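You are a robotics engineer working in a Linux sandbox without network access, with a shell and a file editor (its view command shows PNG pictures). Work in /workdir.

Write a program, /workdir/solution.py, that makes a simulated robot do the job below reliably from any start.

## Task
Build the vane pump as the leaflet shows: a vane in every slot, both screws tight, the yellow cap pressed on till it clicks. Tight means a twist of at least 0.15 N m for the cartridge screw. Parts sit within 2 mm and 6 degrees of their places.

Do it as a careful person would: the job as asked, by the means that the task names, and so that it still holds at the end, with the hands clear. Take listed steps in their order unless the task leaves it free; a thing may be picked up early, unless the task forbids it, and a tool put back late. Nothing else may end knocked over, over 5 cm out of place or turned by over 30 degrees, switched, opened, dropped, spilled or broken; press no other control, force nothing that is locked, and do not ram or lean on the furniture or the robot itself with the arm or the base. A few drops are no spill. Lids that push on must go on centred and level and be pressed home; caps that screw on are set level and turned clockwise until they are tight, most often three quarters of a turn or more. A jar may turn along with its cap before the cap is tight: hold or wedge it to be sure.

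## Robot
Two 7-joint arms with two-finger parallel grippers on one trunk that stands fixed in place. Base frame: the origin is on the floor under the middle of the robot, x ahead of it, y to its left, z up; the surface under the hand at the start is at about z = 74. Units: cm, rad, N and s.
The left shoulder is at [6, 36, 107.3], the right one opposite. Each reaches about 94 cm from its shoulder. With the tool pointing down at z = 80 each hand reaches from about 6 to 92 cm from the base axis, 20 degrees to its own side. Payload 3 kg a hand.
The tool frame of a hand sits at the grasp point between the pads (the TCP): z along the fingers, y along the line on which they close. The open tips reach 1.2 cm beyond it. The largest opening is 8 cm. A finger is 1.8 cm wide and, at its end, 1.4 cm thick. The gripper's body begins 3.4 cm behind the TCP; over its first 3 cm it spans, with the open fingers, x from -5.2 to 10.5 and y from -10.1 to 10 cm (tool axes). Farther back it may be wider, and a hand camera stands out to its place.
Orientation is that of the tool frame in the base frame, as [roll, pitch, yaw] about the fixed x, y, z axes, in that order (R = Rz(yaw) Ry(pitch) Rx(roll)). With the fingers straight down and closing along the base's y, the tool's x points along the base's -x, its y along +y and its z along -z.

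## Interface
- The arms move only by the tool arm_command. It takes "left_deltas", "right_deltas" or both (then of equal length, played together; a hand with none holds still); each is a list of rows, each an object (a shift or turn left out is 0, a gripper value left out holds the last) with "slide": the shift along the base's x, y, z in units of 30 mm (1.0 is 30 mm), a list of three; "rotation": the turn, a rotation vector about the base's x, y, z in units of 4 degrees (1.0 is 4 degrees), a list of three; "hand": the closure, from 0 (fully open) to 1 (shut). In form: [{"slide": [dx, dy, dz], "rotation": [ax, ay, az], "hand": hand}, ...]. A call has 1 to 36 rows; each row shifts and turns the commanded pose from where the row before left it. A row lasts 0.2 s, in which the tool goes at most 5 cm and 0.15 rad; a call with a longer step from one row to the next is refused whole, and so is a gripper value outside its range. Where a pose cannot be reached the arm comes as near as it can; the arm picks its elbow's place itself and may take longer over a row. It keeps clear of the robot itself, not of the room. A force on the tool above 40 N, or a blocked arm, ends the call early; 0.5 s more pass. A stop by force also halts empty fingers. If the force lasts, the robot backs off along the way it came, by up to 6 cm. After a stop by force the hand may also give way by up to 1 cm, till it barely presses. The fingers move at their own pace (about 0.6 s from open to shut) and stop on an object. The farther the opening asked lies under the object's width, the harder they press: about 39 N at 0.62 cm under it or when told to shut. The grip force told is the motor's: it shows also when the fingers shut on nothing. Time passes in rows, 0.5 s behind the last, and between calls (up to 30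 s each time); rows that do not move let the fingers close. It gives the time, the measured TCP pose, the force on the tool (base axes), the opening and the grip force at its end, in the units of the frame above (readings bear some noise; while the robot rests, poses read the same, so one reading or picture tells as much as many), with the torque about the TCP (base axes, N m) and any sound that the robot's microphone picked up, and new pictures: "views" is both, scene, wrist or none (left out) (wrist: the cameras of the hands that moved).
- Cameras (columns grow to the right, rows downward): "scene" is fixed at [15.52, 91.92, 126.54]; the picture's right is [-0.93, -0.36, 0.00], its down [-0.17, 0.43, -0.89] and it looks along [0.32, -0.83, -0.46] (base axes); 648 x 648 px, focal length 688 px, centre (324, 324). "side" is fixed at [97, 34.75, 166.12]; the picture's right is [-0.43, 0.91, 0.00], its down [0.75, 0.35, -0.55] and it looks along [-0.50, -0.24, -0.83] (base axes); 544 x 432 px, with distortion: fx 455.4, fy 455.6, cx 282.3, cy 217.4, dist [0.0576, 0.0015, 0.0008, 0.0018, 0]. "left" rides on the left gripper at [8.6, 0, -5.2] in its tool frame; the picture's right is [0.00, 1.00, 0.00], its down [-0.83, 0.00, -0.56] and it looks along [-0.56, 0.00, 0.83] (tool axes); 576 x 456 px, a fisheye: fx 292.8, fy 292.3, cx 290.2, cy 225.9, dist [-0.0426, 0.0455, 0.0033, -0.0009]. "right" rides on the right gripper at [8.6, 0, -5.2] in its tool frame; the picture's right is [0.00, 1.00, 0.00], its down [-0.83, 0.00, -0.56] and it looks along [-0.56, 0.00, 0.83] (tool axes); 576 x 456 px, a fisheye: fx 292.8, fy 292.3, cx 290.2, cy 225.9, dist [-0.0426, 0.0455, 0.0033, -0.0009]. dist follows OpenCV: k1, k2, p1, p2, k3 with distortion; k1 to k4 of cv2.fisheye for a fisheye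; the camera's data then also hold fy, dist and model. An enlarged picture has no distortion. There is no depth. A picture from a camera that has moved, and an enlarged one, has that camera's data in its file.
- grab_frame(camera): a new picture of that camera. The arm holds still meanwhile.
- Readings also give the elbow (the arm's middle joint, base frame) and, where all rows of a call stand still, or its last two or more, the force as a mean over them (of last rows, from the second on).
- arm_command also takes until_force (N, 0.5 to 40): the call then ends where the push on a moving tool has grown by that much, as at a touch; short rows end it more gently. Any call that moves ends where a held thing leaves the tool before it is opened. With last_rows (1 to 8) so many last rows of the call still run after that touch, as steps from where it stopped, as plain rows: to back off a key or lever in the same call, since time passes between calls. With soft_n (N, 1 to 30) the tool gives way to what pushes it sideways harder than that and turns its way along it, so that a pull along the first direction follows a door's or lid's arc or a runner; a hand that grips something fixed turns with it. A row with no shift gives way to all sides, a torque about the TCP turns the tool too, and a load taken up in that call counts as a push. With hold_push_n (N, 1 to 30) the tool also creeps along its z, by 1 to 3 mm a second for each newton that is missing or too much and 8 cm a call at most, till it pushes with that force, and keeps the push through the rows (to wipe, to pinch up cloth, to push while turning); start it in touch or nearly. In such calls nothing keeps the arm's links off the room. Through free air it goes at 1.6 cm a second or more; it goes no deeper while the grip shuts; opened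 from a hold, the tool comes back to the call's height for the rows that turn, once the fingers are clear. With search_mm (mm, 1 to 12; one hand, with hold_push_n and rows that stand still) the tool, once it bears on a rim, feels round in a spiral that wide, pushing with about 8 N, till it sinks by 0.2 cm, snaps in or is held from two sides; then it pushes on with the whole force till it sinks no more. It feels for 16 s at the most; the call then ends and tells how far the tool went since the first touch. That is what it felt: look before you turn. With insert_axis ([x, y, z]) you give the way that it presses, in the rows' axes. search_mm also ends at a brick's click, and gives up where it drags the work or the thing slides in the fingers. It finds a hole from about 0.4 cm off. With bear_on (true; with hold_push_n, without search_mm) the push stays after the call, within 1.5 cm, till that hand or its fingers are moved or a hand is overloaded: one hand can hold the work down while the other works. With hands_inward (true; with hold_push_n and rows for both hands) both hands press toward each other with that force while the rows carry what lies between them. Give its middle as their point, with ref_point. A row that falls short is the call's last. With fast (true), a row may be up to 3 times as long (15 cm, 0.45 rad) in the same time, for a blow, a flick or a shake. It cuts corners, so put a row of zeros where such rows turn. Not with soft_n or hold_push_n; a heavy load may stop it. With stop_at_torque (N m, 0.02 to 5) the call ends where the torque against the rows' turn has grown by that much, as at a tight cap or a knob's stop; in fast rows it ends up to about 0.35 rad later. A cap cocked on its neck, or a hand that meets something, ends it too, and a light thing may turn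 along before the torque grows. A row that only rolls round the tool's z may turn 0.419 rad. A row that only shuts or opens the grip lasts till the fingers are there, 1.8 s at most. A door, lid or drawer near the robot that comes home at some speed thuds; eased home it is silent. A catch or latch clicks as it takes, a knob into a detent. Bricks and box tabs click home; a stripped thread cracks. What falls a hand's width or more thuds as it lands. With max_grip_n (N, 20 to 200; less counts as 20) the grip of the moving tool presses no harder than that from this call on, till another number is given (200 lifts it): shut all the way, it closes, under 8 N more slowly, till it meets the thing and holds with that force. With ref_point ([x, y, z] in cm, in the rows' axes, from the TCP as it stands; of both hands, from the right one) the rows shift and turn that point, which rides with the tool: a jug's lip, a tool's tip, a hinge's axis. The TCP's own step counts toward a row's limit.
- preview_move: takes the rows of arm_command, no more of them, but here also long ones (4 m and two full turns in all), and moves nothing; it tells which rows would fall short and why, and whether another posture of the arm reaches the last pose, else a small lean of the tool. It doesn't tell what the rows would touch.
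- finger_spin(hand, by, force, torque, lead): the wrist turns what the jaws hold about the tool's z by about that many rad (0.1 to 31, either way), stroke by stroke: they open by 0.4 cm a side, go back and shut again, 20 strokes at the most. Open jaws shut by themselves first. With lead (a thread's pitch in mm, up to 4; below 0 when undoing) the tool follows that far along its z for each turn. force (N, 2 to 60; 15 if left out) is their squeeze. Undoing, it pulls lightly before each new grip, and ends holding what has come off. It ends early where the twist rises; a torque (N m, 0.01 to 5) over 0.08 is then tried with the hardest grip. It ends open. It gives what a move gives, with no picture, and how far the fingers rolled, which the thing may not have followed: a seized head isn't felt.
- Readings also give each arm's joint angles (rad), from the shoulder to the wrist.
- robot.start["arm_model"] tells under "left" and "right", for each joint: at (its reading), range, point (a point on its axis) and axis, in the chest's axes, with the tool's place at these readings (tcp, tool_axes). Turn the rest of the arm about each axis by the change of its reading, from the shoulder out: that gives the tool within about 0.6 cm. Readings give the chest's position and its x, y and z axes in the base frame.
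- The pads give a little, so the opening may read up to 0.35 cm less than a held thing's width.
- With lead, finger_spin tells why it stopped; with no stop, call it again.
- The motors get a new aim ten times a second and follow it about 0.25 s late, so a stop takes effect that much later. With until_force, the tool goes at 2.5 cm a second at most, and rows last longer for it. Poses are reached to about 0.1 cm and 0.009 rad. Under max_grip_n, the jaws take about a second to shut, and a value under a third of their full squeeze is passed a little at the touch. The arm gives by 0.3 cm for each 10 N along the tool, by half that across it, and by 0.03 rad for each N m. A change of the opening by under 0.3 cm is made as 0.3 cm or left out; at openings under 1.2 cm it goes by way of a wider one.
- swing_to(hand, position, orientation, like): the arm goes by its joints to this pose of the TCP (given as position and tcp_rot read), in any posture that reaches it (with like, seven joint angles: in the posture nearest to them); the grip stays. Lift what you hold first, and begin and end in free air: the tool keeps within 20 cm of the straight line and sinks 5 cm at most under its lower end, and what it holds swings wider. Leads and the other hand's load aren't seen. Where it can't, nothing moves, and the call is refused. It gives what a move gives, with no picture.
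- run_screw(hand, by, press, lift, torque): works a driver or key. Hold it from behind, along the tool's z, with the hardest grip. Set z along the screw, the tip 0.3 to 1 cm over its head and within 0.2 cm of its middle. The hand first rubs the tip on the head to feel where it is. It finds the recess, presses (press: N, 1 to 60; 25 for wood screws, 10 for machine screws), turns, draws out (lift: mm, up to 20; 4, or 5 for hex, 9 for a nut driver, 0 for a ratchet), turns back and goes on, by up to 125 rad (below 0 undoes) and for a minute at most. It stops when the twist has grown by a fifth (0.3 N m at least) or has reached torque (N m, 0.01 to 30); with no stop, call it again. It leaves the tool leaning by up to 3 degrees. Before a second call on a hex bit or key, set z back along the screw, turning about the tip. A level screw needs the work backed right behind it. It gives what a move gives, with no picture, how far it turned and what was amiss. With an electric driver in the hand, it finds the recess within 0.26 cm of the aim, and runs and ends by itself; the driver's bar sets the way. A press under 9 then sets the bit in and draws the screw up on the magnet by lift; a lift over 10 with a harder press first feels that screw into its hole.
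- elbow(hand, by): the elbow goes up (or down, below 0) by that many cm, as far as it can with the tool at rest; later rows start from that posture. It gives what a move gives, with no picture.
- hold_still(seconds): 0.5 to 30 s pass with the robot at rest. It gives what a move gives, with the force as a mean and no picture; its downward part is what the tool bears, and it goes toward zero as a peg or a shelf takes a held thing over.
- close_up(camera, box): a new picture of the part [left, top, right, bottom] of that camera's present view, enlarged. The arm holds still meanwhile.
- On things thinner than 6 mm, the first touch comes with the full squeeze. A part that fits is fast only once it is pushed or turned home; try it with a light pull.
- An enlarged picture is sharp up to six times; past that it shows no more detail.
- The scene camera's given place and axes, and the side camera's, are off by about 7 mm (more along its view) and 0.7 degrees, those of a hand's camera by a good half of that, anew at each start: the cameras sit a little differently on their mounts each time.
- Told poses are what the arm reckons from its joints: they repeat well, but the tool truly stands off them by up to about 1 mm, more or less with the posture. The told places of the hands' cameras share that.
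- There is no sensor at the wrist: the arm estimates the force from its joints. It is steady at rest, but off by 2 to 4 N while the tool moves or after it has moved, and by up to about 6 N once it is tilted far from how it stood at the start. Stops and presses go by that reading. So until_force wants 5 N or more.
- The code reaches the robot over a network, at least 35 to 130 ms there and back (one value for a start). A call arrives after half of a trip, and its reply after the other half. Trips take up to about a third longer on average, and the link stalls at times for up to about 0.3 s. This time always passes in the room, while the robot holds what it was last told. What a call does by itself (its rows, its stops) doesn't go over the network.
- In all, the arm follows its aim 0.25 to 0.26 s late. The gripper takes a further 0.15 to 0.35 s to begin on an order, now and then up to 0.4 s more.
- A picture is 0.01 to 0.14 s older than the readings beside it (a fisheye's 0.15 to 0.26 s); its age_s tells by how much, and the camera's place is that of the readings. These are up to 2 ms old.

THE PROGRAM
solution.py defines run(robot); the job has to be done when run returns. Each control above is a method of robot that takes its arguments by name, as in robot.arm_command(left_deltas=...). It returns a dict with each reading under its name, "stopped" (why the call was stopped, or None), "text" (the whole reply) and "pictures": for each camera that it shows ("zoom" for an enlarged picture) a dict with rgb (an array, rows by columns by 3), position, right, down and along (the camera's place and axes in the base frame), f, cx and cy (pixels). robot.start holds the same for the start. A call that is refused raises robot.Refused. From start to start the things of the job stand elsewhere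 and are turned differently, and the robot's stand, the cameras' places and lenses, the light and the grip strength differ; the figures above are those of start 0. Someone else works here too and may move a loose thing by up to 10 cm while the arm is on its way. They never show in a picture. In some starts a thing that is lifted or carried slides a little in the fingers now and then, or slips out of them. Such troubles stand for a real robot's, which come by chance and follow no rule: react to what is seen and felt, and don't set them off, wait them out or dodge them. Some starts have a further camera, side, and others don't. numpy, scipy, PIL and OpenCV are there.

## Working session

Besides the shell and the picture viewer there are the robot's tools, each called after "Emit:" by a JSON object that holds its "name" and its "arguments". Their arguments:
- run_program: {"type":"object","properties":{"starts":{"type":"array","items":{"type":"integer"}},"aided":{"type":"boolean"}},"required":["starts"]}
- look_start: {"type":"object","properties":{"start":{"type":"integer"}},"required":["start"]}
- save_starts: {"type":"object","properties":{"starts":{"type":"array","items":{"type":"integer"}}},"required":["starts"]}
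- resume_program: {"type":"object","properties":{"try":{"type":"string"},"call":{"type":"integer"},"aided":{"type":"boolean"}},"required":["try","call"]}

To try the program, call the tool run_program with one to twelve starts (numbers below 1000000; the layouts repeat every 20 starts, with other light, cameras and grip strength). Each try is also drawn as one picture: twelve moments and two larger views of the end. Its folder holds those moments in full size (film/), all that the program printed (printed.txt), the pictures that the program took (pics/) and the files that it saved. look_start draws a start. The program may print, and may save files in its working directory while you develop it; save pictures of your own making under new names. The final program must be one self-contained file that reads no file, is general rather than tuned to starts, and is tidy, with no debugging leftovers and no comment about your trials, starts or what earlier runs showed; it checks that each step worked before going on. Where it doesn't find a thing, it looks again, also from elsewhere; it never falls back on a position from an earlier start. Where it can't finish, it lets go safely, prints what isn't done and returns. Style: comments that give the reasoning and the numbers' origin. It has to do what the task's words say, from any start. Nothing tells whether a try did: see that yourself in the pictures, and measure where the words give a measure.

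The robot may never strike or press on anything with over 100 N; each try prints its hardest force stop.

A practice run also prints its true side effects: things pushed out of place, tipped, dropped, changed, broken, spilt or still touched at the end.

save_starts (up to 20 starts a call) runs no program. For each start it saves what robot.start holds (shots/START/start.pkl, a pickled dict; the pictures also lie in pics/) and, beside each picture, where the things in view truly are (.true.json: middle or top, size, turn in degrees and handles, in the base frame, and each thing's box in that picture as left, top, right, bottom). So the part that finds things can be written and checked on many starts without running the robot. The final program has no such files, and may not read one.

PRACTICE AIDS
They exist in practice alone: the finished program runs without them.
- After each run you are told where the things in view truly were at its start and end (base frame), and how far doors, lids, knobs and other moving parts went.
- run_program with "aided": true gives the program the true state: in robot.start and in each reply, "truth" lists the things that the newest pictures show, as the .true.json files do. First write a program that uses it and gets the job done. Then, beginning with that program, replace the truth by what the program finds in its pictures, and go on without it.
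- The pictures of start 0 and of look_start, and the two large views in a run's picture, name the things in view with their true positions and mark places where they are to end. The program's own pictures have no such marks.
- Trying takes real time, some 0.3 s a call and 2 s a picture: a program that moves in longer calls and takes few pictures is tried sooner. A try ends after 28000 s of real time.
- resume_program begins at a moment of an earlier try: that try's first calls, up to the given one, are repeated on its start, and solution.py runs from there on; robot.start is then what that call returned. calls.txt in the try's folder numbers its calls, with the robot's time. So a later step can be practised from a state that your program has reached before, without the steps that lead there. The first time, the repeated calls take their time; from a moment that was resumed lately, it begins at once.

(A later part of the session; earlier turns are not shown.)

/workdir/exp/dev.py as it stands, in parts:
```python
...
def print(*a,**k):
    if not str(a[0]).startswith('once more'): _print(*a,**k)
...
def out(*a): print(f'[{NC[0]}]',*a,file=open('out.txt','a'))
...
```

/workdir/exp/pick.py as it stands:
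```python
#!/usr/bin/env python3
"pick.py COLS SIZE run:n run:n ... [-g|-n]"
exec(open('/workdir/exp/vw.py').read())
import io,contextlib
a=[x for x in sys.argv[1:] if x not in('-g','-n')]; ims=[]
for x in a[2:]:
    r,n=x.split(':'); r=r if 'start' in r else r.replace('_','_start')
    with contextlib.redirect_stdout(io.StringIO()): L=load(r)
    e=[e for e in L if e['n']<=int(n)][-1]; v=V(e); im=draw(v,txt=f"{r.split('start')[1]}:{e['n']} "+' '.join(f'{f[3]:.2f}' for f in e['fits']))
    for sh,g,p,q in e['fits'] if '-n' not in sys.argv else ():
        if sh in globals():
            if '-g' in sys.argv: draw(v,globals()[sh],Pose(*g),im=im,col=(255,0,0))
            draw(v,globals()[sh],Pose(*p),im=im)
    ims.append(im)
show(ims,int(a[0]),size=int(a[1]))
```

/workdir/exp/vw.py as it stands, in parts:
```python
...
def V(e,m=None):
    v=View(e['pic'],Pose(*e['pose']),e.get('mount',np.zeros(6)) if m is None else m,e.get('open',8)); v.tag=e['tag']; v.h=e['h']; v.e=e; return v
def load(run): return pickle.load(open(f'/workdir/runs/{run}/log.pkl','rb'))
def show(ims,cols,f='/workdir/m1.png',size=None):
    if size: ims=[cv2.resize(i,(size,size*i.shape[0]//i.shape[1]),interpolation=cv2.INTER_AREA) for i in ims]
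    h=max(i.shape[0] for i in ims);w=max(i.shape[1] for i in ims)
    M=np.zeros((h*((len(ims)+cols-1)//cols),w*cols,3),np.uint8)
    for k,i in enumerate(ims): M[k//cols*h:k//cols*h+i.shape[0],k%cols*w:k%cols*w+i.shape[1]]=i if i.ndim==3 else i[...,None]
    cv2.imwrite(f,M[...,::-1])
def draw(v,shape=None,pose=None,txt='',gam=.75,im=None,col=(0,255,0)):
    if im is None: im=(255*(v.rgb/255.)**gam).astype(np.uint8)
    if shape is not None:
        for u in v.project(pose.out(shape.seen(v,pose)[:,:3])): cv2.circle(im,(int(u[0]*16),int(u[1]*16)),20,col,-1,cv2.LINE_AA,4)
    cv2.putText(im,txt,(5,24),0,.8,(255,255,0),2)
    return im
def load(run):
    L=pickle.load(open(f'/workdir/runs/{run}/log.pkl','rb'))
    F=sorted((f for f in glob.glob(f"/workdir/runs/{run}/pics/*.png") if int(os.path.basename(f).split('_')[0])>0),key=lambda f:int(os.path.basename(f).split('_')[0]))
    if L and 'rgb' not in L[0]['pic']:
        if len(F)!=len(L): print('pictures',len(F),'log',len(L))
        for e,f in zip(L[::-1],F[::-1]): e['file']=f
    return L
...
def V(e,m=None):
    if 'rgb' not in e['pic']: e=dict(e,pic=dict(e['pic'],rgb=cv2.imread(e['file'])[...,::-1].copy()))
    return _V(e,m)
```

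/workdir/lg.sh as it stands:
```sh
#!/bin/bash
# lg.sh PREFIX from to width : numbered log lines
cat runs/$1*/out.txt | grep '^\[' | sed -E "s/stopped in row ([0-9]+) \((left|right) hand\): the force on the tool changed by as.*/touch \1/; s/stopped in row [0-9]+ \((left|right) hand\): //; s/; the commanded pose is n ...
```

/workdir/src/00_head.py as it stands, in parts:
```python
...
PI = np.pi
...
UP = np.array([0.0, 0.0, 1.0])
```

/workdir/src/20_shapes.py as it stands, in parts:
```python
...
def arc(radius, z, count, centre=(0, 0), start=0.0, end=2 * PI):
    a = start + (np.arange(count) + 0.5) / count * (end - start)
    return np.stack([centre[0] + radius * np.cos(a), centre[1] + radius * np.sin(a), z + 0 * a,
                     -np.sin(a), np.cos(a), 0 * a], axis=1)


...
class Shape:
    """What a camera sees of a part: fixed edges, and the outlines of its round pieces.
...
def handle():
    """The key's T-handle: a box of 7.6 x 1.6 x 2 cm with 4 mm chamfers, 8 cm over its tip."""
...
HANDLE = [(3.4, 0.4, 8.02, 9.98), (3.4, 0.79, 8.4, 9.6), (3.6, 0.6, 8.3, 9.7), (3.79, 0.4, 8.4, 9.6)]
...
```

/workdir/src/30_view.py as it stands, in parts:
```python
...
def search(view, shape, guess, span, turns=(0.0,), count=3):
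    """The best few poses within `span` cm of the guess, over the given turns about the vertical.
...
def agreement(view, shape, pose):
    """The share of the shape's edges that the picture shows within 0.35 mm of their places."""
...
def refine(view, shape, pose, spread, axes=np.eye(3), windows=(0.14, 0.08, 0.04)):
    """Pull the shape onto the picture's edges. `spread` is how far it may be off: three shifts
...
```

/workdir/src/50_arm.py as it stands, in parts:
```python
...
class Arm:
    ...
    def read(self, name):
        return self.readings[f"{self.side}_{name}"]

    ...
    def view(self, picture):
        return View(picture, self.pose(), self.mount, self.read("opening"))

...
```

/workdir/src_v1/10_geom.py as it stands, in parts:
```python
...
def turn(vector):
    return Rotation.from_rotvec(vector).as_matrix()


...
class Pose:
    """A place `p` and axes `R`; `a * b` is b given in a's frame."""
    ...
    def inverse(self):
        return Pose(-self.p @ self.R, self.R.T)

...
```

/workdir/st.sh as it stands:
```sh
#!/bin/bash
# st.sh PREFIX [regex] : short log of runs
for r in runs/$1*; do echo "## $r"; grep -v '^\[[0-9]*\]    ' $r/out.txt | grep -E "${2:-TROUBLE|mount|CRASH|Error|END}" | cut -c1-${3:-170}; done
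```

```bash
cd /workdir && ./lg.sh 030_start33 1018 1062 210 60; grep -n "^ *10[34][0-9]\b\|^ *1040" runs/030_start33/calls.txt | tail -8 | cut -c1-600
```

```text
[1018] r n5 t=1464.8 p=[ 39.81 -29.63 92.33] e=[ 0.13 0.01 -0.07] r=[-2 0 -2] F=[1.3, -0.2, -0.2] o=0.0
[1020] locate#1020 KEY_IN_HOLE [ 43.07 -28.99 74.6 ] y92.7 l0.0 d=[0.05 0.02 0. ] q=0.96
[1020] guess#1020 key racked=True mid=[ 43.03 -29.01 83.6 ] lean=0 q=0.96 cover=-0.05
[1020] found key exactly racked [ 43.03 -29.01 74.6 ] y92.7 l0.0
[1020] take key exactly right cost 3.4 yaw 1.62 tilt 0.00 w 1.57
[1021] r n13 t=1469.6 p=[ 43.04 -28.97 90.37] e=[ 0.01 0.04 -0.03] r=[ 0 2 -4] F=[2.1, -0.1, -0.4] o=2.79
[1023] locate#1023 KEY_IN_HOLE [ 43.03 -29.02 74.6 ] y92.7 l0.0 d=[ 0. -0.01 0. ] q=0.93
[1024] r n1 t=1471.5 p=[ 43.09 -28.96 87.36] e=[ 0.06 0.06 -0.04] r=[-4 -4 -5] F=[2.1, 1.4, 0.6] o=2.79
[1025] r n7 {uf8} t=1473.5 p=[ 43. -28.92 83.83] e=[-0.03 0.1 -0.07] r=[-4 -4 -5] F=[2.0, 1.9, 1.6] o=2.79
[1026] r n1 t=1474.3 p=[ 43.11 -29.05 83.94] e=[ 0.08 -0.03 0.04] r=[-2 5 3] F=[0.1, 0.7, -1.0] o=2.79
[1027] r n1 t=1475.0 p=[ 43. -29.06 83.95] e=[-0.03 -0.04 0.05] r=[-4 -4 -5] F=[1.3, 0.1, -1.0] o=2.79
[1028] r n1 t=1476.2 p=[ 43.01 -28.98 83.95] e=[-0.02 0.04 0.05] r=[ 7 -5 -5] F=[2.3, -0.5, -0.9] o=1.56
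[1030] height#1030 KEY_IN_HOLE rise=0.00 q=0.76
[1031] r n4 {uf25} t=1479.5 p=[ 43.01 -29.01 87.9 ] e=[-0.02 0.01 0. ] r=[ 0 -4 -5] F=[2.6, 0.7, -2.2] o=1.56
[1032] r n11 t=1482.4 p=[46.32 4.2 93.71] e=[-0. 0.02 -0.02] r=[-1 -9 -2] F=[2.4, 0.5, -0.1] o=1.56
[1034] locate#1034 PUMP_CLOSED [49.81 5.26 73.91] y81.5 l0.1 d=[-0.01 0.05 -0.09] q=0.90
[1035] height#1035 KEY rise=0.00 q=0.69
[1036] r n2 t=1484.8 p=[46.3 4.31 92.17] e=[-0.02 0.09 -0.06] r=[-1 -9 -2] F=[2.3, -0.4, -1.2] o=1.56
[1037] r n1 t=1485.6 p=[46.32 4.18 92.27] e=[ 0. -0.04 0.04] r=[ 0 0 -2] F=[2.5, -0.4, -0.8] o=1.56
[1038] r n11 {uf6} t=1487.5 p=[46.32 4.26 91.43] e=[0. 0.04 1.8 ] r=[ 3 -1 -2] F=[1.8, 0.9, 0.7] o=1.56 STOP touch 7
[1039] r n1 t=1488.3 p=[46.34 4.09 92.24] e=[ 0.02 -0.13 -0.04] r=[-1 0 -2] F=[2.1, -0.7, -0.8] o=1.56
[1040] r run_ n0 {'hand': 'right', 'by': 60, 'press': 10, 'lift': 5, 'torque': 0.4} t=1550.8 p=[45.92 3.91 91.5 ] e=[-0.4 -0.31 -0.78] r=[ 37 34 2520] F=[1.1, -1.0, -0.5] o=1.56 STOP the bit has found no recess
[1041] r n2 t=1551.8 p=[45.92 3.89 93.48] e=[ 0. -0.02 -0.02] r=[0 0 0] F=[2.0, 0.6, -2.0] o=1.56
[1042] r n20 t=1556.4 p=[46.24 4.31 93.71] e=[-0.08 0.09 -0.02] r=[0 2 9] F=[1.0, -0.9, -1.9] o=1.56
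[1044] locate#1044 PUMP_CLOSED [49.74 5.23 73.97] y81.6 l0.3 d=[-0.07 -0.02 -0.03] q=0.92
[1045] height#1045 KEY rise=-0.05 q=0.63
[1046] r n2 t=1558.9 p=[46.23 4.23 92.19] e=[-0.06 0.04 -0.04] r=[1 2 0] F=[2.3, -0.1, -0.6] o=1.56
[1047] r n1 t=1559.7 p=[46.24 4.24 92.18] e=[-0.05 0.05 -0.05] r=[1 2 0] F=[2.4, 0.2, -0.2] o=1.56
[1048] r n1 t=1560.5 p=[46.34 4.13 92.28] e=[ 0.05 -0.06 0.05] r=[1 2 0] F=[1.3, 0.9, -0.2] o=1.56
[1049] r n1 t=1561.2 p=[46.25 4.26 92.26] e=[-0.04 0.07 0.03] r=[ 0 -7 0] F=[2.8, -0.1, -0.4] o=1.56
[1050] r n11 {uf6} t=1563.0 p=[46.27 4.34 91.36] e=[-0.02 0.15 1.73] r=[ 1 -9 0] F=[3.6, 0.3, 0.1] o=1.56 STOP touch 6
[1051] r n1 t=1563.8 p=[46.25 4.05 92.22] e=[-0.04 -0.14 0.01] r=[-5 0 2] F=[3.0, 0.0, -0.9] o=1.56
[1052] r run_ n0 {'hand': 'right', 'by': 60, 'press': 10, 'lift': 5, 'torque': 0.4} t=1626.6 p=[46.34 3.81 91.44] e=[ 0.05 -0.38 -0.77] r=[ 35 39 2531] F=[2.1, 0.6, -0.2] o=1.56 STOP the bit has found no recess
[1053] r n2 t=1627.6 p=[46.4 3.79 93.44] e=[ 0.06 -0.02 0. ] r=[ 2 -1 -1] F=[0.6, 0.8, 0.0] o=1.56
[1054] r n21 t=1632.3 p=[46.33 4.26 93.7 ] e=[ 0.04 0.07 -0.03] r=[-1 2 10] F=[1.4, 0.4, -0.7] o=1.56
[1056] locate#1056 PUMP_CLOSED [49.79 5.26 73.92] y81.5 l0.1 d=[ 0.01 0.02 -0.08] q=0.89
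[1057] height#1057 KEY rise=-0.05 q=0.59
[1058] r n2 t=1634.8 p=[46.31 4.2 92.23] e=[ 0.01 -0.01 0. ] r=[-1 2 2] F=[2.2, -0.4, 0.9] o=1.56
[1059] r n11 {uf6} t=1636.4 p=[46.36 4.15 91.44] e=[ 0.06 -0.06 1.81] r=[-1 2 2] F=[1.6, -0.7, -0.7] o=1.56 STOP touch 5
[1060] r n1 t=1637.2 p=[46.31 4.28 92.27] e=[ 0.01 0.07 -0.02] r=[-1 2 2] F=[2.5, 0.8, -1.6] o=1.56
[1061] r run_ n0 {'hand': 'right', 'by': 60, 'press': 10, 'lift': 5, 'torque': 0.4} t=1695.7 p=[46.38 4.19 91.32] e=[ 0.08 -0.02 -0.97] r=[ -3 -15 -1895] F=[2.0, 0.0, -1.0] o=1.56 >>['turned: 9.844']
[1062] r n2 t=1696.6 p=[46.28 4.15 93.29] e=[-0.1 -0.04 -0.03] r=[0 0 0] F=[2.1, -1.3, -2.0] o=1.56
1042:1042 1556.4 s arm_command
1043:1043 1557.5 s hold_still
1044:1044 1557.5 s close_up
1045:1045 1557.7 s close_up
1046:1046 1558.9 s arm_command
1047:1047 1559.7 s arm_command
1048:1048 1560.5 s arm_command
1049:1049 1561.2 s arm_command
```

```bash
cd /workdir && cat > exp/rs.py <<'EOF'
import sys,re,glob
for pre in sys.argv[1:]:
  for r in sorted(glob.glob(f'/workdir/runs/{pre}*')):
    L=[l for l in open(r+'/out.txt') if ' p=[' in l]
    print(r.split('/')[-1])
    for i,l in enumerate(L):
        if ' run_ ' in l:
            g=lambda s,k:[float(x) for x in re.search(k+r'=\[([^\]]*)\]',s).group(1).replace(',',' ').split()]
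            t=lambda s:float(re.search(r' t=([0-9.]+)',s).group(1))
            a=L[i-1]; res=('N' if 'no recess' in l else 'T' if 'twist' in l else '?' if 'STOP' in l else '-')+re.search(r'turned: ([0-9.-]+)',l).group(1)[:4]
            touch=[g(x,' p')[2] for x in L[i-4:i] if 'STOP' in x]
            print(l.split()[0],l.split()[1],'from',g(a,' p'),'e',g(a,' e')[:2],'touch',touch,'to',g(l,' p'),'r',[int(x) for x in g(l,' r')],res,f'{t(l)-t(a):.0f}s')
EOF
python3 exp/rs.py 030_start33 030_start27 022 023_start15
```

```text
030_start33
[1040] r from [46.34, 4.09, 92.24] e [0.02, -0.13] touch [91.43] to [45.92, 3.91, 91.5] r [37, 34, 2520] N0.0 62s
[1052] r from [46.25, 4.05, 92.22] e [-0.04, -0.14] touch [91.36] to [46.34, 3.81, 91.44] r [35, 39, 2531] N0.0 63s
[1061] r from [46.31, 4.28, 92.27] e [0.01, 0.07] touch [91.44] to [46.38, 4.19, 91.32] r [-3, -15, -1895] -9.84 58s
[1071] r from [46.36, 4.22, 92.02] e [0.06, 0.02] touch [91.18] to [46.39, 4.2, 91.06] r [-3, -18, -2087] -8.22 61s
[1081] r from [46.19, 4.22, 91.79] e [-0.11, 0.02] touch [90.93] to [46.34, 4.25, 90.31] r [10, -15, -793] T6.14 42s
[1090] r from [53.21, 6.15, 92.3] e [0.04, -0.01] touch [91.53] to [53.1, 5.81, 91.49] r [32, -22, 198] N0.0 63s
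[1099] r from [53.16, 6.04, 92.32] e [-0.03, -0.1] touch [91.5] to [52.77, 6.1, 91.48] r [32, -15, 438] N0.0 63s
[1110] r from [53.15, 6.11, 92.24] e [-0.02, -0.03] touch [91.44] to [52.6, 5.79, 91.43] r [36, -12, 435] N0.0 63s
[1119] r from [53.16, 6.2, 92.2] e [-0.04, 0.07] touch [91.4] to [53.05, 6.04, 92.01] r [-12, -46, -2509] -1.22 66s
[1128] r from [53.22, 6.04, 92.11] e [0.02, -0.07] touch [91.33] to [53.13, 6.07, 91.53] r [0, -42, -2022] -10.7 53s
[1138] r from [53.13, 6.07, 91.87] e [-0.05, 0.0] touch [91.1] to [53.23, 6.05, 91.03] r [6, -38, -2171] -4.38 74s
[1147] r from [53.12, 6.15, 91.86] e [-0.05, 0.0] touch [90.99] to [53.37, 5.9, 90.97] r [36, 44, 2612] N0.0 63s
[1157] r from [53.15, 6.12, 91.78] e [-0.04, -0.03] touch [90.97] to [53.33, 6.07, 90.98] r [-5, -42, -2093] -2.81 64s
[1167] r from [53.2, 6.17, 91.69] e [0.01, 0.03] touch [90.84] to [52.98, 5.48, 90.81] r [45, -13, 239] N0.0 63s
[1177] r from [53.12, 6.09, 91.65] e [-0.08, 0.01] touch [90.82] to [53.21, 5.82, 90.8] r [36, -4, 551] N0.0 63s
[1210] r from [53.31, 5.94, 91.5] e [-0.03, -0.15] touch [90.72] to [53.45, 5.48, 90.73] r [34, 1, 246] N0.0 63s
[1248] r from [53.25, 6.15, 91.49] e [0.03, -0.02] touch [90.59] to [53.25, 6.17, 90.22] r [0, -1, 1147] T0.33 22s
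[1257] r from [46.25, 4.29, 91.36] e [-0.08, 0.05] touch [90.6] to [46.28, 4.26, 90.22] r [-9, -12, 2156] T0.08 29s
[1266] r from [53.21, 6.24, 91.35] e [-0.0, 0.04] touch [90.56] to [53.22, 6.17, 90.19] r [-6, -2, -33] T0.07 61s
030_start27
[1366] r from [41.6, 8.69, 92.21] e [-0.03, -0.01] touch [91.36] to [41.63, 8.53, 91.44] r [0, -10, -2025] -10.0 58s
[1378] r from [41.62, 8.58, 92.15] e [0.01, -0.07] touch [91.26] to [41.63, 8.54, 91.21] r [-2, -22, -2560] N7.22 40s
[1390] r from [41.6, 8.63, 91.71] e [-0.05, -0.04] touch [90.94] to [41.56, 8.48, 91.28] r [8, -29, -2000] -8.44 47s
[1400] r from [41.54, 8.56, 91.53] e [-0.11, -0.13] touch [90.7] to [41.46, 8.66, 90.82] r [11, 31, 2661] N0.0 63s
[1409] r from [41.62, 8.6, 91.64] e [-0.04, -0.07] touch [90.81] to [41.61, 8.71, 90.29] r [12, -6, 340] T2.26 21s
[1418] r from [48.14, 11.55, 91.84] e [-0.06, -0.06] touch [91.02] to [48.0, 11.44, 91.81] r [8, -42, -2511] -5.44 54s
[1428] r from [48.13, 11.65, 92.11] e [-0.03, 0.08] touch [91.35] to [48.12, 11.44, 91.14] r [11, -34, -1965] N6.87 38s
[1439] r from [48.25, 11.73, 91.91] e [0.05, 0.13] touch [91.11] to [48.04, 11.27, 91.19] r [6, -43, -2327] -16.1 53s
[1448] r from [48.2, 11.5, 91.65] e [0.01, -0.07] touch [90.78] to [48.12, 11.5, 90.68] r [13, 36, 2655] N0.0 63s
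[1460] r from [48.13, 11.52, 91.54] e [-0.03, -0.1] touch [90.78] to [48.15, 11.51, 90.27] r [43, -9, 604] T0.62 17s
[1472] r from [41.64, 8.7, 91.58] e [0.01, 0.0] touch [90.76] to [41.32, 8.55, 90.82] r [45, 67, 2517] N0.0 63s
[1482] r from [41.67, 8.65, 91.53] e [0.04, -0.04] touch [90.78] to [41.63, 8.25, 90.8] r [48, 62, 2523] N0.0 63s
[1492] r from [41.64, 8.71, 91.61] e [-0.02, 0.02] touch [90.76] to [41.16, 8.24, 90.78] r [51, 36, 1772] N0.0 63s
[1501] r from [41.62, 8.74, 91.57] e [-0.04, 0.05] touch [90.77] to [41.42, 8.47, 90.78] r [55, 50, 1948] N0.0 63s
[1510] r from [41.72, 8.65, 91.57] e [0.05, -0.06] touch [90.78] to [41.77, 8.3, 90.81] r [54, 48, 2151] N0.0 63s
[1522] r from [41.67, 8.6, 91.62] e [0.01, -0.06] touch [90.76] to [41.6, 8.35, 90.81] r [44, 49, 2147] N0.0 63s
[1532] r from [41.67, 8.7, 91.59] e [0.01, 0.05] touch [90.78] to [41.23, 8.27, 90.82] r [47, 40, 1967] N0.0 63s
[1542] r from [41.63, 8.7, 91.6] e [-0.01, 0.01] touch [90.78] to [41.18, 8.32, 90.8] r [56, 49, 1962] N0.0 63s
[1552] r from [41.57, 8.61, 91.57] e [-0.04, -0.04] touch [90.78] to [41.21, 8.38, 90.8] r [51, 44, 2008] N0.0 63s
[1561] r from [41.67, 8.63, 91.61] e [0.02, -0.06] touch [90.78] to [41.6, 8.55, 90.31] r [55, 15, 1203] T0.0 69s
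[1571] r from [48.14, 11.69, 91.58] e [-0.04, 0.11] touch [90.77] to [48.13, 11.6, 90.34] r [43, -5, 560] N0.0 63s
[1581] r from [48.28, 11.26, 91.61] e [0.02, 0.0] touch [90.77] to [48.12, 11.33, 90.3] r [53, -13, 492] T0.87 17s
022_start3
[495] r from [38.37, -1.93, 92.34] e [0.01, -0.02] touch [] to [38.38, -2.12, 91.56] r [-2, 12, -2267] -9.66 67s
[501] r from [38.37, -2.01, 92.13] e [0.01, -0.1] touch [] to [38.39, -2.08, 91.31] r [-3, 5, -2233] -13.1 52s
[507] r from [38.26, -1.91, 92.18] e [-0.1, 0.0] touch [] to [38.36, -2.04, 90.38] r [7, -4, -1497] T12.0 52s
023_start15
[559] r from [36.01, -15.27, 92.08] e [0.0, 0.03] touch [] to [35.98, -15.4, 91.51] r [-3, 24, -2750] -5.07 61s
[569] r from [36.01, -15.23, 91.89] e [0.04, 0.05] touch [] to [35.92, -15.43, 91.16] r [-4, 4, -2783] -4.90 51s
[577] r from [35.98, -15.33, 91.88] e [0.01, -0.05] touch [] to [35.86, -15.5, 91.06] r [3, 17, -2800] -4.92 51s
[587] r from [36.01, -15.31, 91.78] e [0.04, -0.02] touch [] to [35.88, -15.41, 90.8] r [-4, 4, -2844] -5.07 51s
[595] r from [35.93, -15.32, 91.63] e [-0.04, -0.02] touch [] to [35.93, -15.29, 90.14] r [-1, -4, -2493] T0.52 17s
[604] r from [29.92, -11.51, 91.99] e [-0.02, 0.01] touch [] to [29.73, -11.6, 91.76] r [5, 2, -2748] -5.95 59s
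[612] r from [29.89, -11.57, 91.94] e [-0.0, -0.03] touch [] to [29.8, -11.64, 91.14] r [11, 4, -2834] -5.44 60s
[620] r from [29.9, -11.56, 91.8] e [-0.03, -0.01] touch [] to [29.79, -11.73, 90.99] r [5, 4, -2730] -4.73 52s
[628] r from [29.97, -11.52, 91.74] e [0.04, -0.0] touch [] to [29.85, -11.47, 90.11] r [-1, -9, -239] T6.12 49s
[636] r from [35.99, -15.38, 91.69] e [0.02, 0.01] touch [] to [35.88, -15.38, 90.1] r [9, -5, -485] T0.08 19s
[643] r from [29.91, -11.51, 91.54] e [-0.02, 0.01] touch [90.1] to [29.81, -11.53, 90.1] r [12, -12, -441] T0.08 19s
```

```bash
cd /workdir && cat exp/vw.py; sed -n 1,98p src/20_shapes.py; cat exp/dev.py | head -150
```

```text
import sys,pickle,glob,time,os
for f in sorted(glob.glob('/workdir/src/[0-9]*.py')): exec(compile(open(f).read(),f,'exec'))
np.set_printoptions(precision=3,suppress=True,linewidth=170)
MR=np.array([-.407,.08,.285,.0048,.0011,.0037])
def V(e,m=None):
    v=View(e['pic'],Pose(*e['pose']),e.get('mount',np.zeros(6)) if m is None else m,e.get('open',8)); v.tag=e['tag']; v.h=e['h']; v.e=e; return v
def load(run): return pickle.load(open(f'/workdir/runs/{run}/log.pkl','rb'))
def show(ims,cols,f='/workdir/m1.png',size=None):
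    if size: ims=[cv2.resize(i,(size,size*i.shape[0]//i.shape[1]),interpolation=cv2.INTER_AREA) for i in ims]
    h=max(i.shape[0] for i in ims);w=max(i.shape[1] for i in ims)
    M=np.zeros((h*((len(ims)+cols-1)//cols),w*cols,3),np.uint8)
    for k,i in enumerate(ims): M[k//cols*h:k//cols*h+i.shape[0],k%cols*w:k%cols*w+i.shape[1]]=i if i.ndim==3 else i[...,None]
    cv2.imwrite(f,M[...,::-1])
def draw(v,shape=None,pose=None,txt='',gam=.75,im=None,col=(0,255,0)):
    if im is None: im=(255*(v.rgb/255.)**gam).astype(np.uint8)
    if shape is not None:
        for u in v.project(pose.out(shape.seen(v,pose)[:,:3])): cv2.circle(im,(int(u[0]*16),int(u[1]*16)),20,col,-1,cv2.LINE_AA,4)
    cv2.putText(im,txt,(5,24),0,.8,(255,255,0),2)
    return im
def load(run):
    L=pickle.load(open(f'/workdir/runs/{run}/log.pkl','rb'))
    F=sorted((f for f in glob.glob(f"/workdir/runs/{run}/pics/*.png") if int(os.path.basename(f).split('_')[0])>0),key=lambda f:int(os.path.basename(f).split('_')[0]))
    if L and 'rgb' not in L[0]['pic']:
        if len(F)!=len(L): print('pictures',len(F),'log',len(L))
        for e,f in zip(L[::-1],F[::-1]): e['file']=f
    return L
_V=V
def V(e,m=None):
    if 'rgb' not in e['pic']: e=dict(e,pic=dict(e['pic'],rgb=cv2.imread(e['file'])[...,::-1].copy()))
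    return _V(e,m)


# ---------------------------------------------------------------- the parts' shapes
# Sizes are in cm, measured on enlarged pictures of the parts. A part's frame has its origin in
# the middle of its foot, z up and x along the long axis of the pump's flange. An edge is a row
# of points, each with its direction. Rims are given where the top face meets the chamfer.

def arc(radius, z, count, centre=(0, 0), start=0.0, end=2 * PI):
    a = start + (np.arange(count) + 0.5) / count * (end - start)
    return np.stack([centre[0] + radius * np.cos(a), centre[1] + radius * np.sin(a), z + 0 * a,
                     -np.sin(a), np.cos(a), 0 * a], axis=1)


def line(a, b, count):
    a, b = np.array(a, float), np.array(b, float)
    t = (np.arange(count)[:, None] + 0.8) / (count + 0.6)
    return np.hstack([a + t * (b - a), np.tile((b - a) / np.linalg.norm(b - a), (count, 1))])


def placed(edges, pose):
    return np.hstack([pose.out(edges[:, :3]), edges[:, 3:] @ pose.R.T])


class Shape:
    """What a camera sees of a part: fixed edges, and the outlines of its round pieces.

    rounds are cylinders (radius, z0, z1) about z; boxes are (hx, hy, z0, z1). Both hide
    what lies behind them. period is the turn about z after which the part looks the same.
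    """

    def __init__(self, edges=(), rounds=(), boxes=(), outlined=False, period=0.0):
        self.edges, self.rounds, self.boxes = list(edges), rounds, boxes
        self.outlined, self.period = outlined, period

    def contains(self, points):
        r, z = np.hypot(points[..., 0], points[..., 1]), points[..., 2]
        inside = np.zeros(z.shape, bool)
        for radius, z0, z1 in self.rounds:
            inside |= (r < radius - 0.02) & (z > z0 + 0.02) & (z < z1 - 0.02)
        for hx, hy, z0, z1 in self.boxes:
            inside |= ((abs(points[..., 0]) < hx - 0.01) & (abs(points[..., 1]) < hy - 0.01)
                       & (z > z0) & (z < z1 - 0.01))
        return inside

    def seen(self, view, pose):
        """The edges that this view shows of the part at `pose`, in the part's frame."""
        eye = pose.into(view.camera().p)
        edges = list(self.edges)
        for radius, z0, z1 in self.rounds if self.outlined else ():
            side, away = np.arctan2(eye[1], eye[0]), np.hypot(eye[0], eye[1])
            if away > 1.5 * radius:
                for a in side + np.arccos(radius / away) * np.array([-1, 1]):
                    foot = radius * heading(a)
                    edges.append(line(foot + z0 * UP, foot + z1 * UP, int(2 + 5 * (z1 - z0))))
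        edges = np.vstack(edges)
        rays = eye - edges[:, :3]
        rays /= np.linalg.norm(rays, axis=1, keepdims=True)
        track = edges[:, None, :3] + rays[:, None] * np.geomspace(0.1, 9, 40)[:, None]
        hidden = self.contains(track) | view.in_fingers(pose.out(track))
        return edges[~hidden.any(axis=1) & view.shows(pose.out(edges[:, :3]))]


BOLT_CIRCLE = 3.6
PIN_ANGLES, SCREW_ANGLES = (66, 246), (114, 294)      # the leaflet's pins go in the wider holes
FACE = 3.6                                            # the body's top face over its foot
THICK = 2.2                                           # height of ring, rotor, vanes and plate
DISC = 0.78                                           # the plate's disc, round its hub
PIN_LONG, BUSH_TALL, CAP_TALL = 3.8, 2.0, 1.2
SHANK, HEAD = 4.0, 0.8                                # M8 x 40 socket screws


def bolt_holes(z, pin_radius, screw_radius):
    return [arc(radius, z, 12, polar(BOLT_CIRCLE, a))
            for radius, angles in ((pin_radius, PIN_ANGLES), (screw_radius, SCREW_ANGLES))
            for a in angles]


def ports(z, inner, outer, half, angles):
    edges = []
    for a in angles:
        edges += [arc(r, z, 5, (0, 0), *np.radians([a - half, a + half])) for r in (inner, outer)]
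        edges += [line(polar(inner, b, z), polar(outer, b, z), 2) for b in (a - half, a + half)]
    return edges


def rotor_slots(z):
    one = np.vstack([line((1.345, y, z), (2.6, y, z), 4) for y in (-0.304, 0.304)]
                    + [line((1.345, -0.3, z), (1.345, 0.3, z), 2), arc(2.625, z, 4, (0, 0), 0.15, 0.48)])
    return [placed(one, standing((0, 0, 0), k * PI / 5)) for k in range(10)]


def rotor_bore(z):
    return ([arc(0.92, z, 10, (0, 0), a - 0.8, a + 0.8) for a in (0, PI)]
            + [line((-0.55, y, z), (0.55, y, z), 10) for y in (-0.72, 0.72)])


def ring_top(z):
    oval = arc(1, z, 48) * [3.245, 2.868, 1, 3.245, 2.868, 1]


# ======== development hooks
import pickle, time, base64, traceback, zlib
np.set_printoptions(precision=2,suppress=True,linewidth=200)
_print=print
def print(*a,**k):
    if not str(a[0]).startswith('once more'): _print(*a,**k)
LOG=[]; NC=[0]; T0=time.time()
def out(*a): print(f'[{NC[0]}]',*a,file=open('out.txt','a'))
class Spy:
    def __init__(s,r): s._r=r; s.start=r.start; s.Refused=r.Refused
    def __getattr__(s,n):
        f=getattr(s._r,n)
        def g(**k):
            NC[0]+=1; r=f(**k)
            if 'truth' in r: TRUTH[:]=r['truth']['things'] if isinstance(r['truth'],dict) else r['truth']
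            return r
        return g
TRUTH=[]
def fp(p): return f"{p.p} y{np.degrees(p.yaw):.1f} l{np.degrees(p.lean):.1f}"
def hook(owner,name,after):
    f=owner[name] if isinstance(owner,dict) else getattr(owner,name)
    def g(*a,**k):
        r=f(*a,**k); after(r,*a,**k); return r
    owner.__setitem__(name,g) if isinstance(owner,dict) else setattr(owner,name,g)
def _call(r,a,control,**k):
    if control in('close_up','grab_frame') or control=='hold_still' and k['seconds']==.5: return
    p=a.pose(); rows=k.get(a.side+'_deltas',[])
    opt={x:y for x,y in k.items() if not x.endswith('_deltas')}
    ex=[x for x in r['text'].split('\n') if not x.startswith(('left','right','chest','time_s','stopped','stops so far'))]
    out(f"   {a.side[0]} {control[:4]} n{len(rows)} {opt or ''} t={r['time_s']} p={p.p} e={p.p-a.aim.p} r={np.round(1000*turn_between(a.aim.R,p.R)).astype(int)} F={a.read('ft_force')} Tz={a.read('ft_torque')[2]} o={a.read('opening')} g={a.read('gripper_force')}"+(f" STOP {r['stopped'][:150]}" if r['stopped'] else '')+(f" >>{ex}" if ex else ''))
def _view(v,a,pic):
    v.n=NC[0]; LOG.append(dict(n=NC[0],tag='',h=a.side,pose=(v.tool.p,v.tool.R),pic={k:x for k,x in pic.items() if k!='rgb'},open=v.opening,mount=a.mount.copy(),fits=[]))
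    v.log=LOG[-1]
def sname(sh): return next((k for k,x in globals().items() if x is sh),'?')
def _loc(r,v,sh,g,*a,**k):
    v.log['fits'].append((sname(sh),(g.p,g.R),(r[0].p,r[0].R),r[1])); out(f" locate#{v.n} {sname(sh)} {fp(r[0])} d={r[0].p-g.p} q={r[1]:.2f}")
def _hgt(r,v,sh,g,hs):
    p=g.raised(r[0]); v.log['fits'].append((sname(sh),(g.p,g.R),(p.p,p.R),r[1])); out(f" height#{v.n} {sname(sh)} rise={r[0]:.2f} q={r[1]:.2f}")
def _guess(r,v,part,q,c): out(f"  guess#{v.n} {part.name} racked={part.racked} mid={part.middle()} lean={np.degrees(part.pose.lean):.0f} q={q:.2f} cover={c:.2f}")
hook(Arm,'call',_call); hook(Arm,'view',_view); hook(globals(),'locate',_loc); hook(globals(),'height_of',_hgt); hook(globals(),'note_guess',_guess)
hook(Job,'strays',lambda r,j,v,p: out(f' strays#{v.n}',[tuple(np.round(x.p[:2],1).tolist()) for x in r]))
hook(Job,'find',lambda r,j,p: out(' found',p.name,p.known,'racked' if p.racked else '',fp(p.pose)))
hook(Job,'is_seated',lambda r,j,a,n,s: out(' seated',n,r))
def before(owner,name,f):
    g=getattr(owner,name)
    def h(*a,**k): f(*a,**k); return g(*a,**k)
    setattr(owner,name,h)
def tl(t): return np.arcsin(t.R[2,0])
before(Job,'take',lambda j,p: out(' take',p.part.name,p.part.known,p.arm.side,f"cost {p.cost:.1f} yaw {p.arm.yaw(p.grip.tool):.2f} tilt {tl(p.grip.tool):.2f} w {p.grip.width:.2f}"))
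before(Job,'set_down',lambda j,g: out(' set_down',fp(g),f"tilt {tl(g*j.load.held.inverse()):.2f}"))
hook(globals(),'fit_mount',lambda r,vs,*a: out(' mount',np.round(vs[0].mount[:3],2),np.round(1000*vs[0].mount[3:]),fp(r[0]),round(r[1],3)))
hook(globals(),'sort_out',lambda r,*a: out(' stock',' '.join(f"{s.kind}({s.pose.p[0]:.1f},{s.pose.p[1]:.1f}){s.score:.2f}" for s in r)))
hook(globals(),'find_leaflet',lambda r,*a: out(' leaflet',r and fp(r)))
_ti=Trouble.__init__
def _t(s,*a): _ti(s,*a); out('TROUBLE',*a)
Trouble.__init__=_t
def pk(x):
    if isinstance(x,Pose): return ('Pose',x.p,x.R)
    if isinstance(x,Part): return ('Part',{k:pk(v) for k,v in x.__dict__.items() if k!='kind'})
    if isinstance(x,(list,tuple)): return ('L' if isinstance(x,list) else 'T',[pk(v) for v in x])
    return ('V',x)
def up(x):
    if x[0]=='Pose': return Pose(x[1],x[2])
    if x[0]=='Part':
        p=Part.__new__(Part); p.__dict__.update({k:up(v) for k,v in x[1].items()}); p.kind=KINDS[p.name]; return p
    if x[0]=='Spot': return Spot(*[up(v) for v in x[1]])
    if x[0] in'LT': return (list if x[0]=='L' else tuple)(up(v) for v in x[1])
    return x[1]
STATES={}
def snap(job,i):
    d={k:pk(v) for k,v in job.__dict__.items() if k not in('readings','arms','views','load')}
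    STATES[i]=pickle.dumps(dict(call=NC[0],i=i,job=d,readings={k:v for k,v in job.readings.items() if k not in('pictures','truth')},arms=[(a.mount.copy(),a.aim.p,a.aim.R,a.lens and {**a.lens,'rgb':a.lens['rgb'].shape}) for a in job.arms]))
def restore(robot,blob):
    S=pickle.loads(zlib.decompress(base64.b64decode(blob))); robot.start={**S['readings'],**{k:v for k,v in robot.start.items() if k.startswith(('left_','right_'))}}
    job=Job(robot); job.__dict__.update({k:up(v) for k,v in S['job'].items()}); NC[0]=S['call']
    for a,(m,p,R,l) in zip(job.arms,S['arms']): a.mount[:]=m; a.aim=Pose(p,R); a.lens=l and {**l,'rgb':np.zeros(l['rgb'],np.uint8)}
    return job,S['i']
def run(robot):
    robot=Spy(robot)
    job,first=restore(robot,RESUME) if RESUME else (Job(robot),0)
    try:
        if EXPERIMENT: return EXPERIMENT(job)
        for i,st in list(enumerate(job.steps()))[first:LAST]:
            snap(job,i); out(f'=== step {i}',st[0],f"sim {job.readings['time_s']} real {time.time()-T0:.0f}")
            if not job.persist(*st[1:]): out('GAVE UP'); print('GAVE UP',i,st[0]); break
        else: snap(job,i+1)
        out('=== END',f"sim {job.readings['time_s']} real {time.time()-T0:.0f}")
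        if LAST is None and hasattr(job,'finish'): job.finish()
    except Exception:
        out('CRASH',traceback.format_exc()[-900:]); print('FAILED',traceback.format_exc()[-200:])
    finally:
        pickle.dump(LOG,open('log.pkl','wb')); pickle.dump({k:zlib.compress(v) for k,v in STATES.items()},open('states.pkl','wb'))
RESUME=None; EXPERIMENT=None; LAST=None
```

```bash
cd /workdir && cat > exp/o9.py <<'EOF'
exec(open('/workdir/exp/vw.py').read())
def held_fit(view, shape, pose, pitches, rises):
    tool=view.tool; best=[]
    held=tool.inverse()*pose
    for pitch in pitches:
        g=tool*Pose([0,0,0.35],turn([0,pitch,0]))*Pose([0,0,-0.35])*held
        p=refine(view,shape,g,[0.2,0.05,0.2,0.005,0.02,0.005],tool.R,windows=(0.2,0.14,0.08,0.04))
        best.append((agreement(view,shape,p),pitch,p))
    return best
KEY2=Shape(handle()+[arc(0.3,0,12)], [(0.32, 0, 8)], HANDLE, outlined=True, period=PI)
ims=[]
for r,ns in (('030_start33',(1035,1076,1086,1095,1124,1162,1215,1243,1269)),('030_start27',(1383,1414,1423,1465,1527,1584))):
    L=load(r)
    for n in ns:
        e=[e for e in L if e['n']==n][0]; v=V(e); g=Pose(*e['fits'][0][1])
        t=time.time(); B=held_fit(v,KEY2,g,np.arange(-0.09,0.1,0.03),None)
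        B.sort(key=lambda b:-b[0]); s=''
        for q,_,p in B[:3]:
            h=v.tool.inverse()*p; s+=f" | q{q:.2f} tip{h.p} grip{h.out(9*UP)} pitch {np.arcsin(h.R[0,2]):.3f}"
        print(r[-2:],n,(v.tool.inverse()*g).p,s[:150],f'{time.time()-t:.1f}s')
        ims.append(draw(v,KEY2,B[0][2],txt=str(n))[:,100:-100])
show(ims,8,size=200)
EOF
python3 exp/o9.py
```

```text
33 1035 [-0.078  0.     9.35 ]  | q0.84 tip[0.041 0.012 9.342] grip[0.047 0.005 0.342] pitch 0.001 | q0.83 tip[0.041 0.014 9.337] grip[0.051 0.006 0.337] pitch 0.001 | q0.83 tip[0.0 0.1s
33 1076 [-0.078  0.     9.35 ]  | q0.82 tip[0.135 0.017 9.357] grip[0.103 0.005 0.357] pitch -0.003 | q0.82 tip[0.133 0.018 9.355] grip[0.105 0.006 0.355] pitch -0.003 | q0.82 tip[0 0.1s
33 1086 [-0.078  0.     9.35 ]  | q0.85 tip[0.16  0.025 9.358] grip[0.114 0.004 0.358] pitch -0.005 | q0.85 tip[0.162 0.025 9.358] grip[0.115 0.004 0.358] pitch -0.005 | q0.85 tip[0 0.1s
33 1095 [-0.078  0.     9.35 ]  | q0.86 tip[0.185 0.014 9.355] grip[0.128 0.004 0.356] pitch -0.006 | q0.86 tip[0.185 0.014 9.356] grip[0.128 0.004 0.356] pitch -0.006 | q0.86 tip[0 0.1s
33 1124 [-0.078  0.     9.35 ]  | q0.87 tip[0.251 0.01  9.355] grip[0.17  0.003 0.356] pitch -0.009 | q0.87 tip[0.251 0.01  9.358] grip[0.168 0.003 0.358] pitch -0.009 | q0.86 tip[0 0.1s
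33 1162 [-0.078  0.     9.35 ]  | q0.85 tip[0.351 0.017 9.368] grip[0.231 0.005 0.368] pitch -0.013 | q0.85 tip[0.353 0.017 9.366] grip[0.233 0.006 0.367] pitch -0.013 | q0.84 tip[0 0.1s
33 1215 [-0.042  0.147  9.32 ]  | q0.85 tip[0.214 0.031 9.294] grip[0.035 0.005 0.296] pitch -0.020 | q0.84 tip[0.229 0.028 9.297] grip[0.036 0.005 0.299] pitch -0.021 | q0.84 tip[0 0.1s
33 1243 [-0.038  0.018  9.29 ]  | q0.83 tip[-0.079 -0.026  9.266] grip[-0.006  0.005  0.266] pitch 0.008 | q0.83 tip[-0.078 -0.026  9.263] grip[-0.004  0.005  0.263] pitch 0.008 | q 0.1s
33 1269 [-0.006  0.019  9.31 ]  | q0.85 tip[-0.095  0.024  9.267] grip[0.009 0.007 0.268] pitch 0.012 | q0.85 tip[-0.106  0.023  9.271] grip[0.004 0.006 0.272] pitch 0.012 | q0.85 t 0.1s
27 1383 [0.049 0.    9.36 ]  | q0.88 tip[0.132 0.043 9.325] grip[0.131 0.008 0.325] pitch -0.000 | q0.88 tip[0.132 0.042 9.327] grip[0.13  0.008 0.327] pitch -0.000 | q0.88 tip[0 0.1s
27 1414 [ 0.049 -0.     9.36 ]  | q0.84 tip[0.172 0.018 9.328] grip[0.15  0.007 0.328] pitch -0.002 | q0.84 tip[0.177 0.018 9.33 ] grip[0.15  0.007 0.33 ] pitch -0.003 | q0.83 tip[0 0.1s
27 1423 [0.049 0.    9.36 ]  | q0.84 tip[0.212 0.051 9.326] grip[0.167 0.008 0.327] pitch -0.005 | q0.84 tip[0.211 0.051 9.328] grip[0.166 0.008 0.329] pitch -0.005 | q0.84 tip[0 0.1s
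27 1465 [0.049 0.    9.36 ]  | q0.87 tip[0.416 0.036 9.318] grip[0.243 0.006 0.32 ] pitch -0.019 | q0.86 tip[0.373 0.044 9.318] grip[0.245 0.007 0.319] pitch -0.014 | q0.86 tip[0 0.1s
27 1527 [0.049 0.    9.36 ]  | q0.87 tip[0.379 0.053 9.332] grip[0.305 0.01  0.333] pitch -0.008 | q0.86 tip[0.371 0.044 9.326] grip[0.308 0.009 0.326] pitch -0.007 | q0.86 tip[0 0.1s
27 1584 [ 0.07  -0.004  9.729]  | q0.90 tip[0.62  0.012 9.333] grip[0.305 0.006 0.338] pitch -0.035 | q0.90 tip[0.629 0.012 9.336] grip[0.305 0.006 0.342] pitch -0.036 | q0.88 tip[0 0.1s
```

```bash
cd /workdir && ./st.sh 030_start33 '===|TROUBLE|DROP|take|set_down|found|CRASH|seated' 110 | awk '/step 5 /,/step 16/' | sed -E 's/ +/ /g; s/ real.*//' | cut -c1-95
```

```text
[384] === step 5 vane sim 546.9
[384] take vane exactly left cost 2.2 yaw -1.57 tilt 0.00 w 0.35
[407] seated vane True
[407] === step 6 vane sim 573.9
[407] take vane exactly left cost 2.2 yaw -1.57 tilt 0.00 w 0.35
[430] seated vane True
[430] === step 7 vane sim 600.1
[430] take vane exactly left cost 2.5 yaw -1.57 tilt 0.00 w 0.35
[453] seated vane True
[453] === step 8 vane sim 631.1
[453] take vane exactly left cost 2.2 yaw -1.57 tilt 0.00 w 0.35
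[476] seated vane True
[476] === step 9 vane sim 659.1
[476] take vane exactly right cost 3.0 yaw 1.57 tilt 0.00 w 0.35
[502] seated vane True
[502] === step 10 vane sim 698.1
[502] take vane exactly left cost 3.0 yaw -1.57 tilt 0.00 w 0.35
[530] seated vane True
[530] === step 11 vane sim 737.2
[530] take vane exactly left cost 2.3 yaw -1.57 tilt 0.00 w 0.35
[550] seated vane True
[550] === step 12 vane sim 762.3
[550] take vane exactly left cost 3.1 yaw -1.57 tilt 0.00 w 0.35
[561] DROP carry vane [52.62 3.77 87.13]
[561] TROUBLE dev drop
[565] seated vane True
[565] === step 13 vane sim 782.2
[565] take vane exactly left cost 2.2 yaw 1.57 tilt 0.00 w 0.35
[575] DROP lift vane [42.1 39.39 81.07]
[576] TROUBLE the vane didn't come up
[584] found vane exactly racked [42.13 39.34 74.5 ] y90.0 l0.0
[584] take vane exactly left cost 5.2 yaw 1.57 tilt 0.00 w 0.35
[608] seated vane True
[608] === step 14 vane sim 839.6
[608] take vane exactly left cost 3.0 yaw 1.57 tilt 0.00 w 0.35
[631] seated vane True
[631] === step 15 plate sim 868.2
[639] found plate exactly [ 53.43 -11.12 74. ] y67.0 l0.0
[639] take plate exactly left cost 0.2 yaw -0.72 tilt 0.00 w 4.18
[652] DROP lift plate [ 53.49 -11.09 80.21]
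[653] TROUBLE the plate didn't come up
[663] found plate exactly [ 53.47 -10.94 74. ] y67.1 l0.0
[663] take plate exactly right cost 0.2 yaw -0.09 tilt 0.00 w 4.18
[668] TROUBLE the fingers met something at the plate
[675] found plate exactly [ 53.49 -10.94 74. ] y67.1 l0.0
[675] take plate exactly right cost 0.5 yaw 0.54 tilt 0.00 w 4.18
[699] seated plate True
[699] === step 16 bush sim 972.2
```

```bash
cd /workdir && python3 exp/pick.py 4 400 030_33:550 030_33:565 030_33:608 030_33:631 030_33:407 030_33:430 030_33:502 030_33:530 -n; ./lg.sh 030_start33 663 668 200; ./st.sh 030_start29 '===|TROUBLE|DROP|take|set_down|found|CRASH|seated' 110 | awk '/step 15 /,/END/' | sed -E 's/ +/ /g; s/ real.*//' | cut -c1-95
```

```text
[663] locate#663 PLATE [ 53.52 -10.93 74. ] y67.1 l0.0 d=[0.05 0.02 0. ] q=0.97
[663] guess#663 plate racked=False mid=[ 53.47 -10.94 75.1 ] lean=0 q=0.97 cover=-0.05
[663] found plate exactly [ 53.47 -10.94 74. ] y67.1 l0.0
[663] take plate exactly right cost 0.2 yaw -0.09 tilt 0.00 w 4.18
[664] r n7 t=931.5 p=[ 53.42 -10.93 82.52] e=[-0.05 0.01 -0.13] r=[-1 2 2] F=[3.6, 0.5, -0.5] o=5.34
[666] locate#666 PLATE [ 53.47 -10.97 74. ] y67.1 l0.0 d=[-0. -0.02 0. ] q=0.94
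[667] r n1 t=933.5 p=[ 53.41 -10.85 79.49] e=[-0.06 0.12 -0.16] r=[-1 4 2] F=[2.8, 1.7, -1.2] o=5.34
[668] r n7 {uf8} t=935.8 p=[ 53.44 -10.96 76.06] e=[-0.03 0.01 -0.09] r=[-1 4 2] F=[1.3, 0.9, 0.1] o=5.34 STOP touch 7
[668] TROUBLE the fingers met something at the plate
[1058] === step 15 plate sim 1664.9
[1066] found plate exactly [ 70.86 -25.05 74. ] y72.8 l0.0
[1066] take plate exactly right cost 0.0 yaw 0.01 tilt 0.00 w 4.18
[1078] DROP carry plate [65.64 -2.89 86.47]
[1078] TROUBLE dev drop
[1120] found plate roughly [69.31 8.36 74. ] y169.4 l0.0
[1120] take plate roughly left cost 0.5 yaw -0.50 tilt 0.00 w 4.18
[1126] TROUBLE the jaws didn't close on the plate as they should
[1161] found plate roughly [69.41 8.29 74. ] y177.3 l0.0
[1161] take plate roughly left cost 1.1 yaw -0.05 tilt 0.00 w 4.18
[1169] TROUBLE the jaws didn't close on the plate as they should
[1204] found plate roughly [69.37 8.21 74. ] y165.3 l0.0
[1204] take plate roughly right cost 1.7 yaw 0.69 tilt 0.00 w 4.18
[1210] TROUBLE the jaws didn't close on the plate as they should
[1247] found plate roughly [69.47 8.25 74. ] y149.4 l0.0
[1247] take plate roughly left cost 1.7 yaw -1.16 tilt 0.00 w 4.18
[1255] TROUBLE the jaws didn't close on the plate as they should
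[1290] found plate roughly [69.49 8.27 74. ] y150.2 l0.0
[1290] take plate roughly right cost 2.4 yaw 1.36 tilt 0.00 w 4.18
[1296] TROUBLE the jaws didn't close on the plate as they should
[1333] found plate roughly [69.55 8.3 74. ] y149.7 l0.0
[1333] take plate roughly left cost 4.5 yaw -0.53 tilt 0.00 w 4.18
[1341] TROUBLE the jaws didn't close on the plate as they should
[1433] TROUBLE the plate is nowhere to be seen
[1526] TROUBLE the plate is nowhere to be seen
[1619] TROUBLE the plate is nowhere to be seen
[1619] === END sim 2417.1
```

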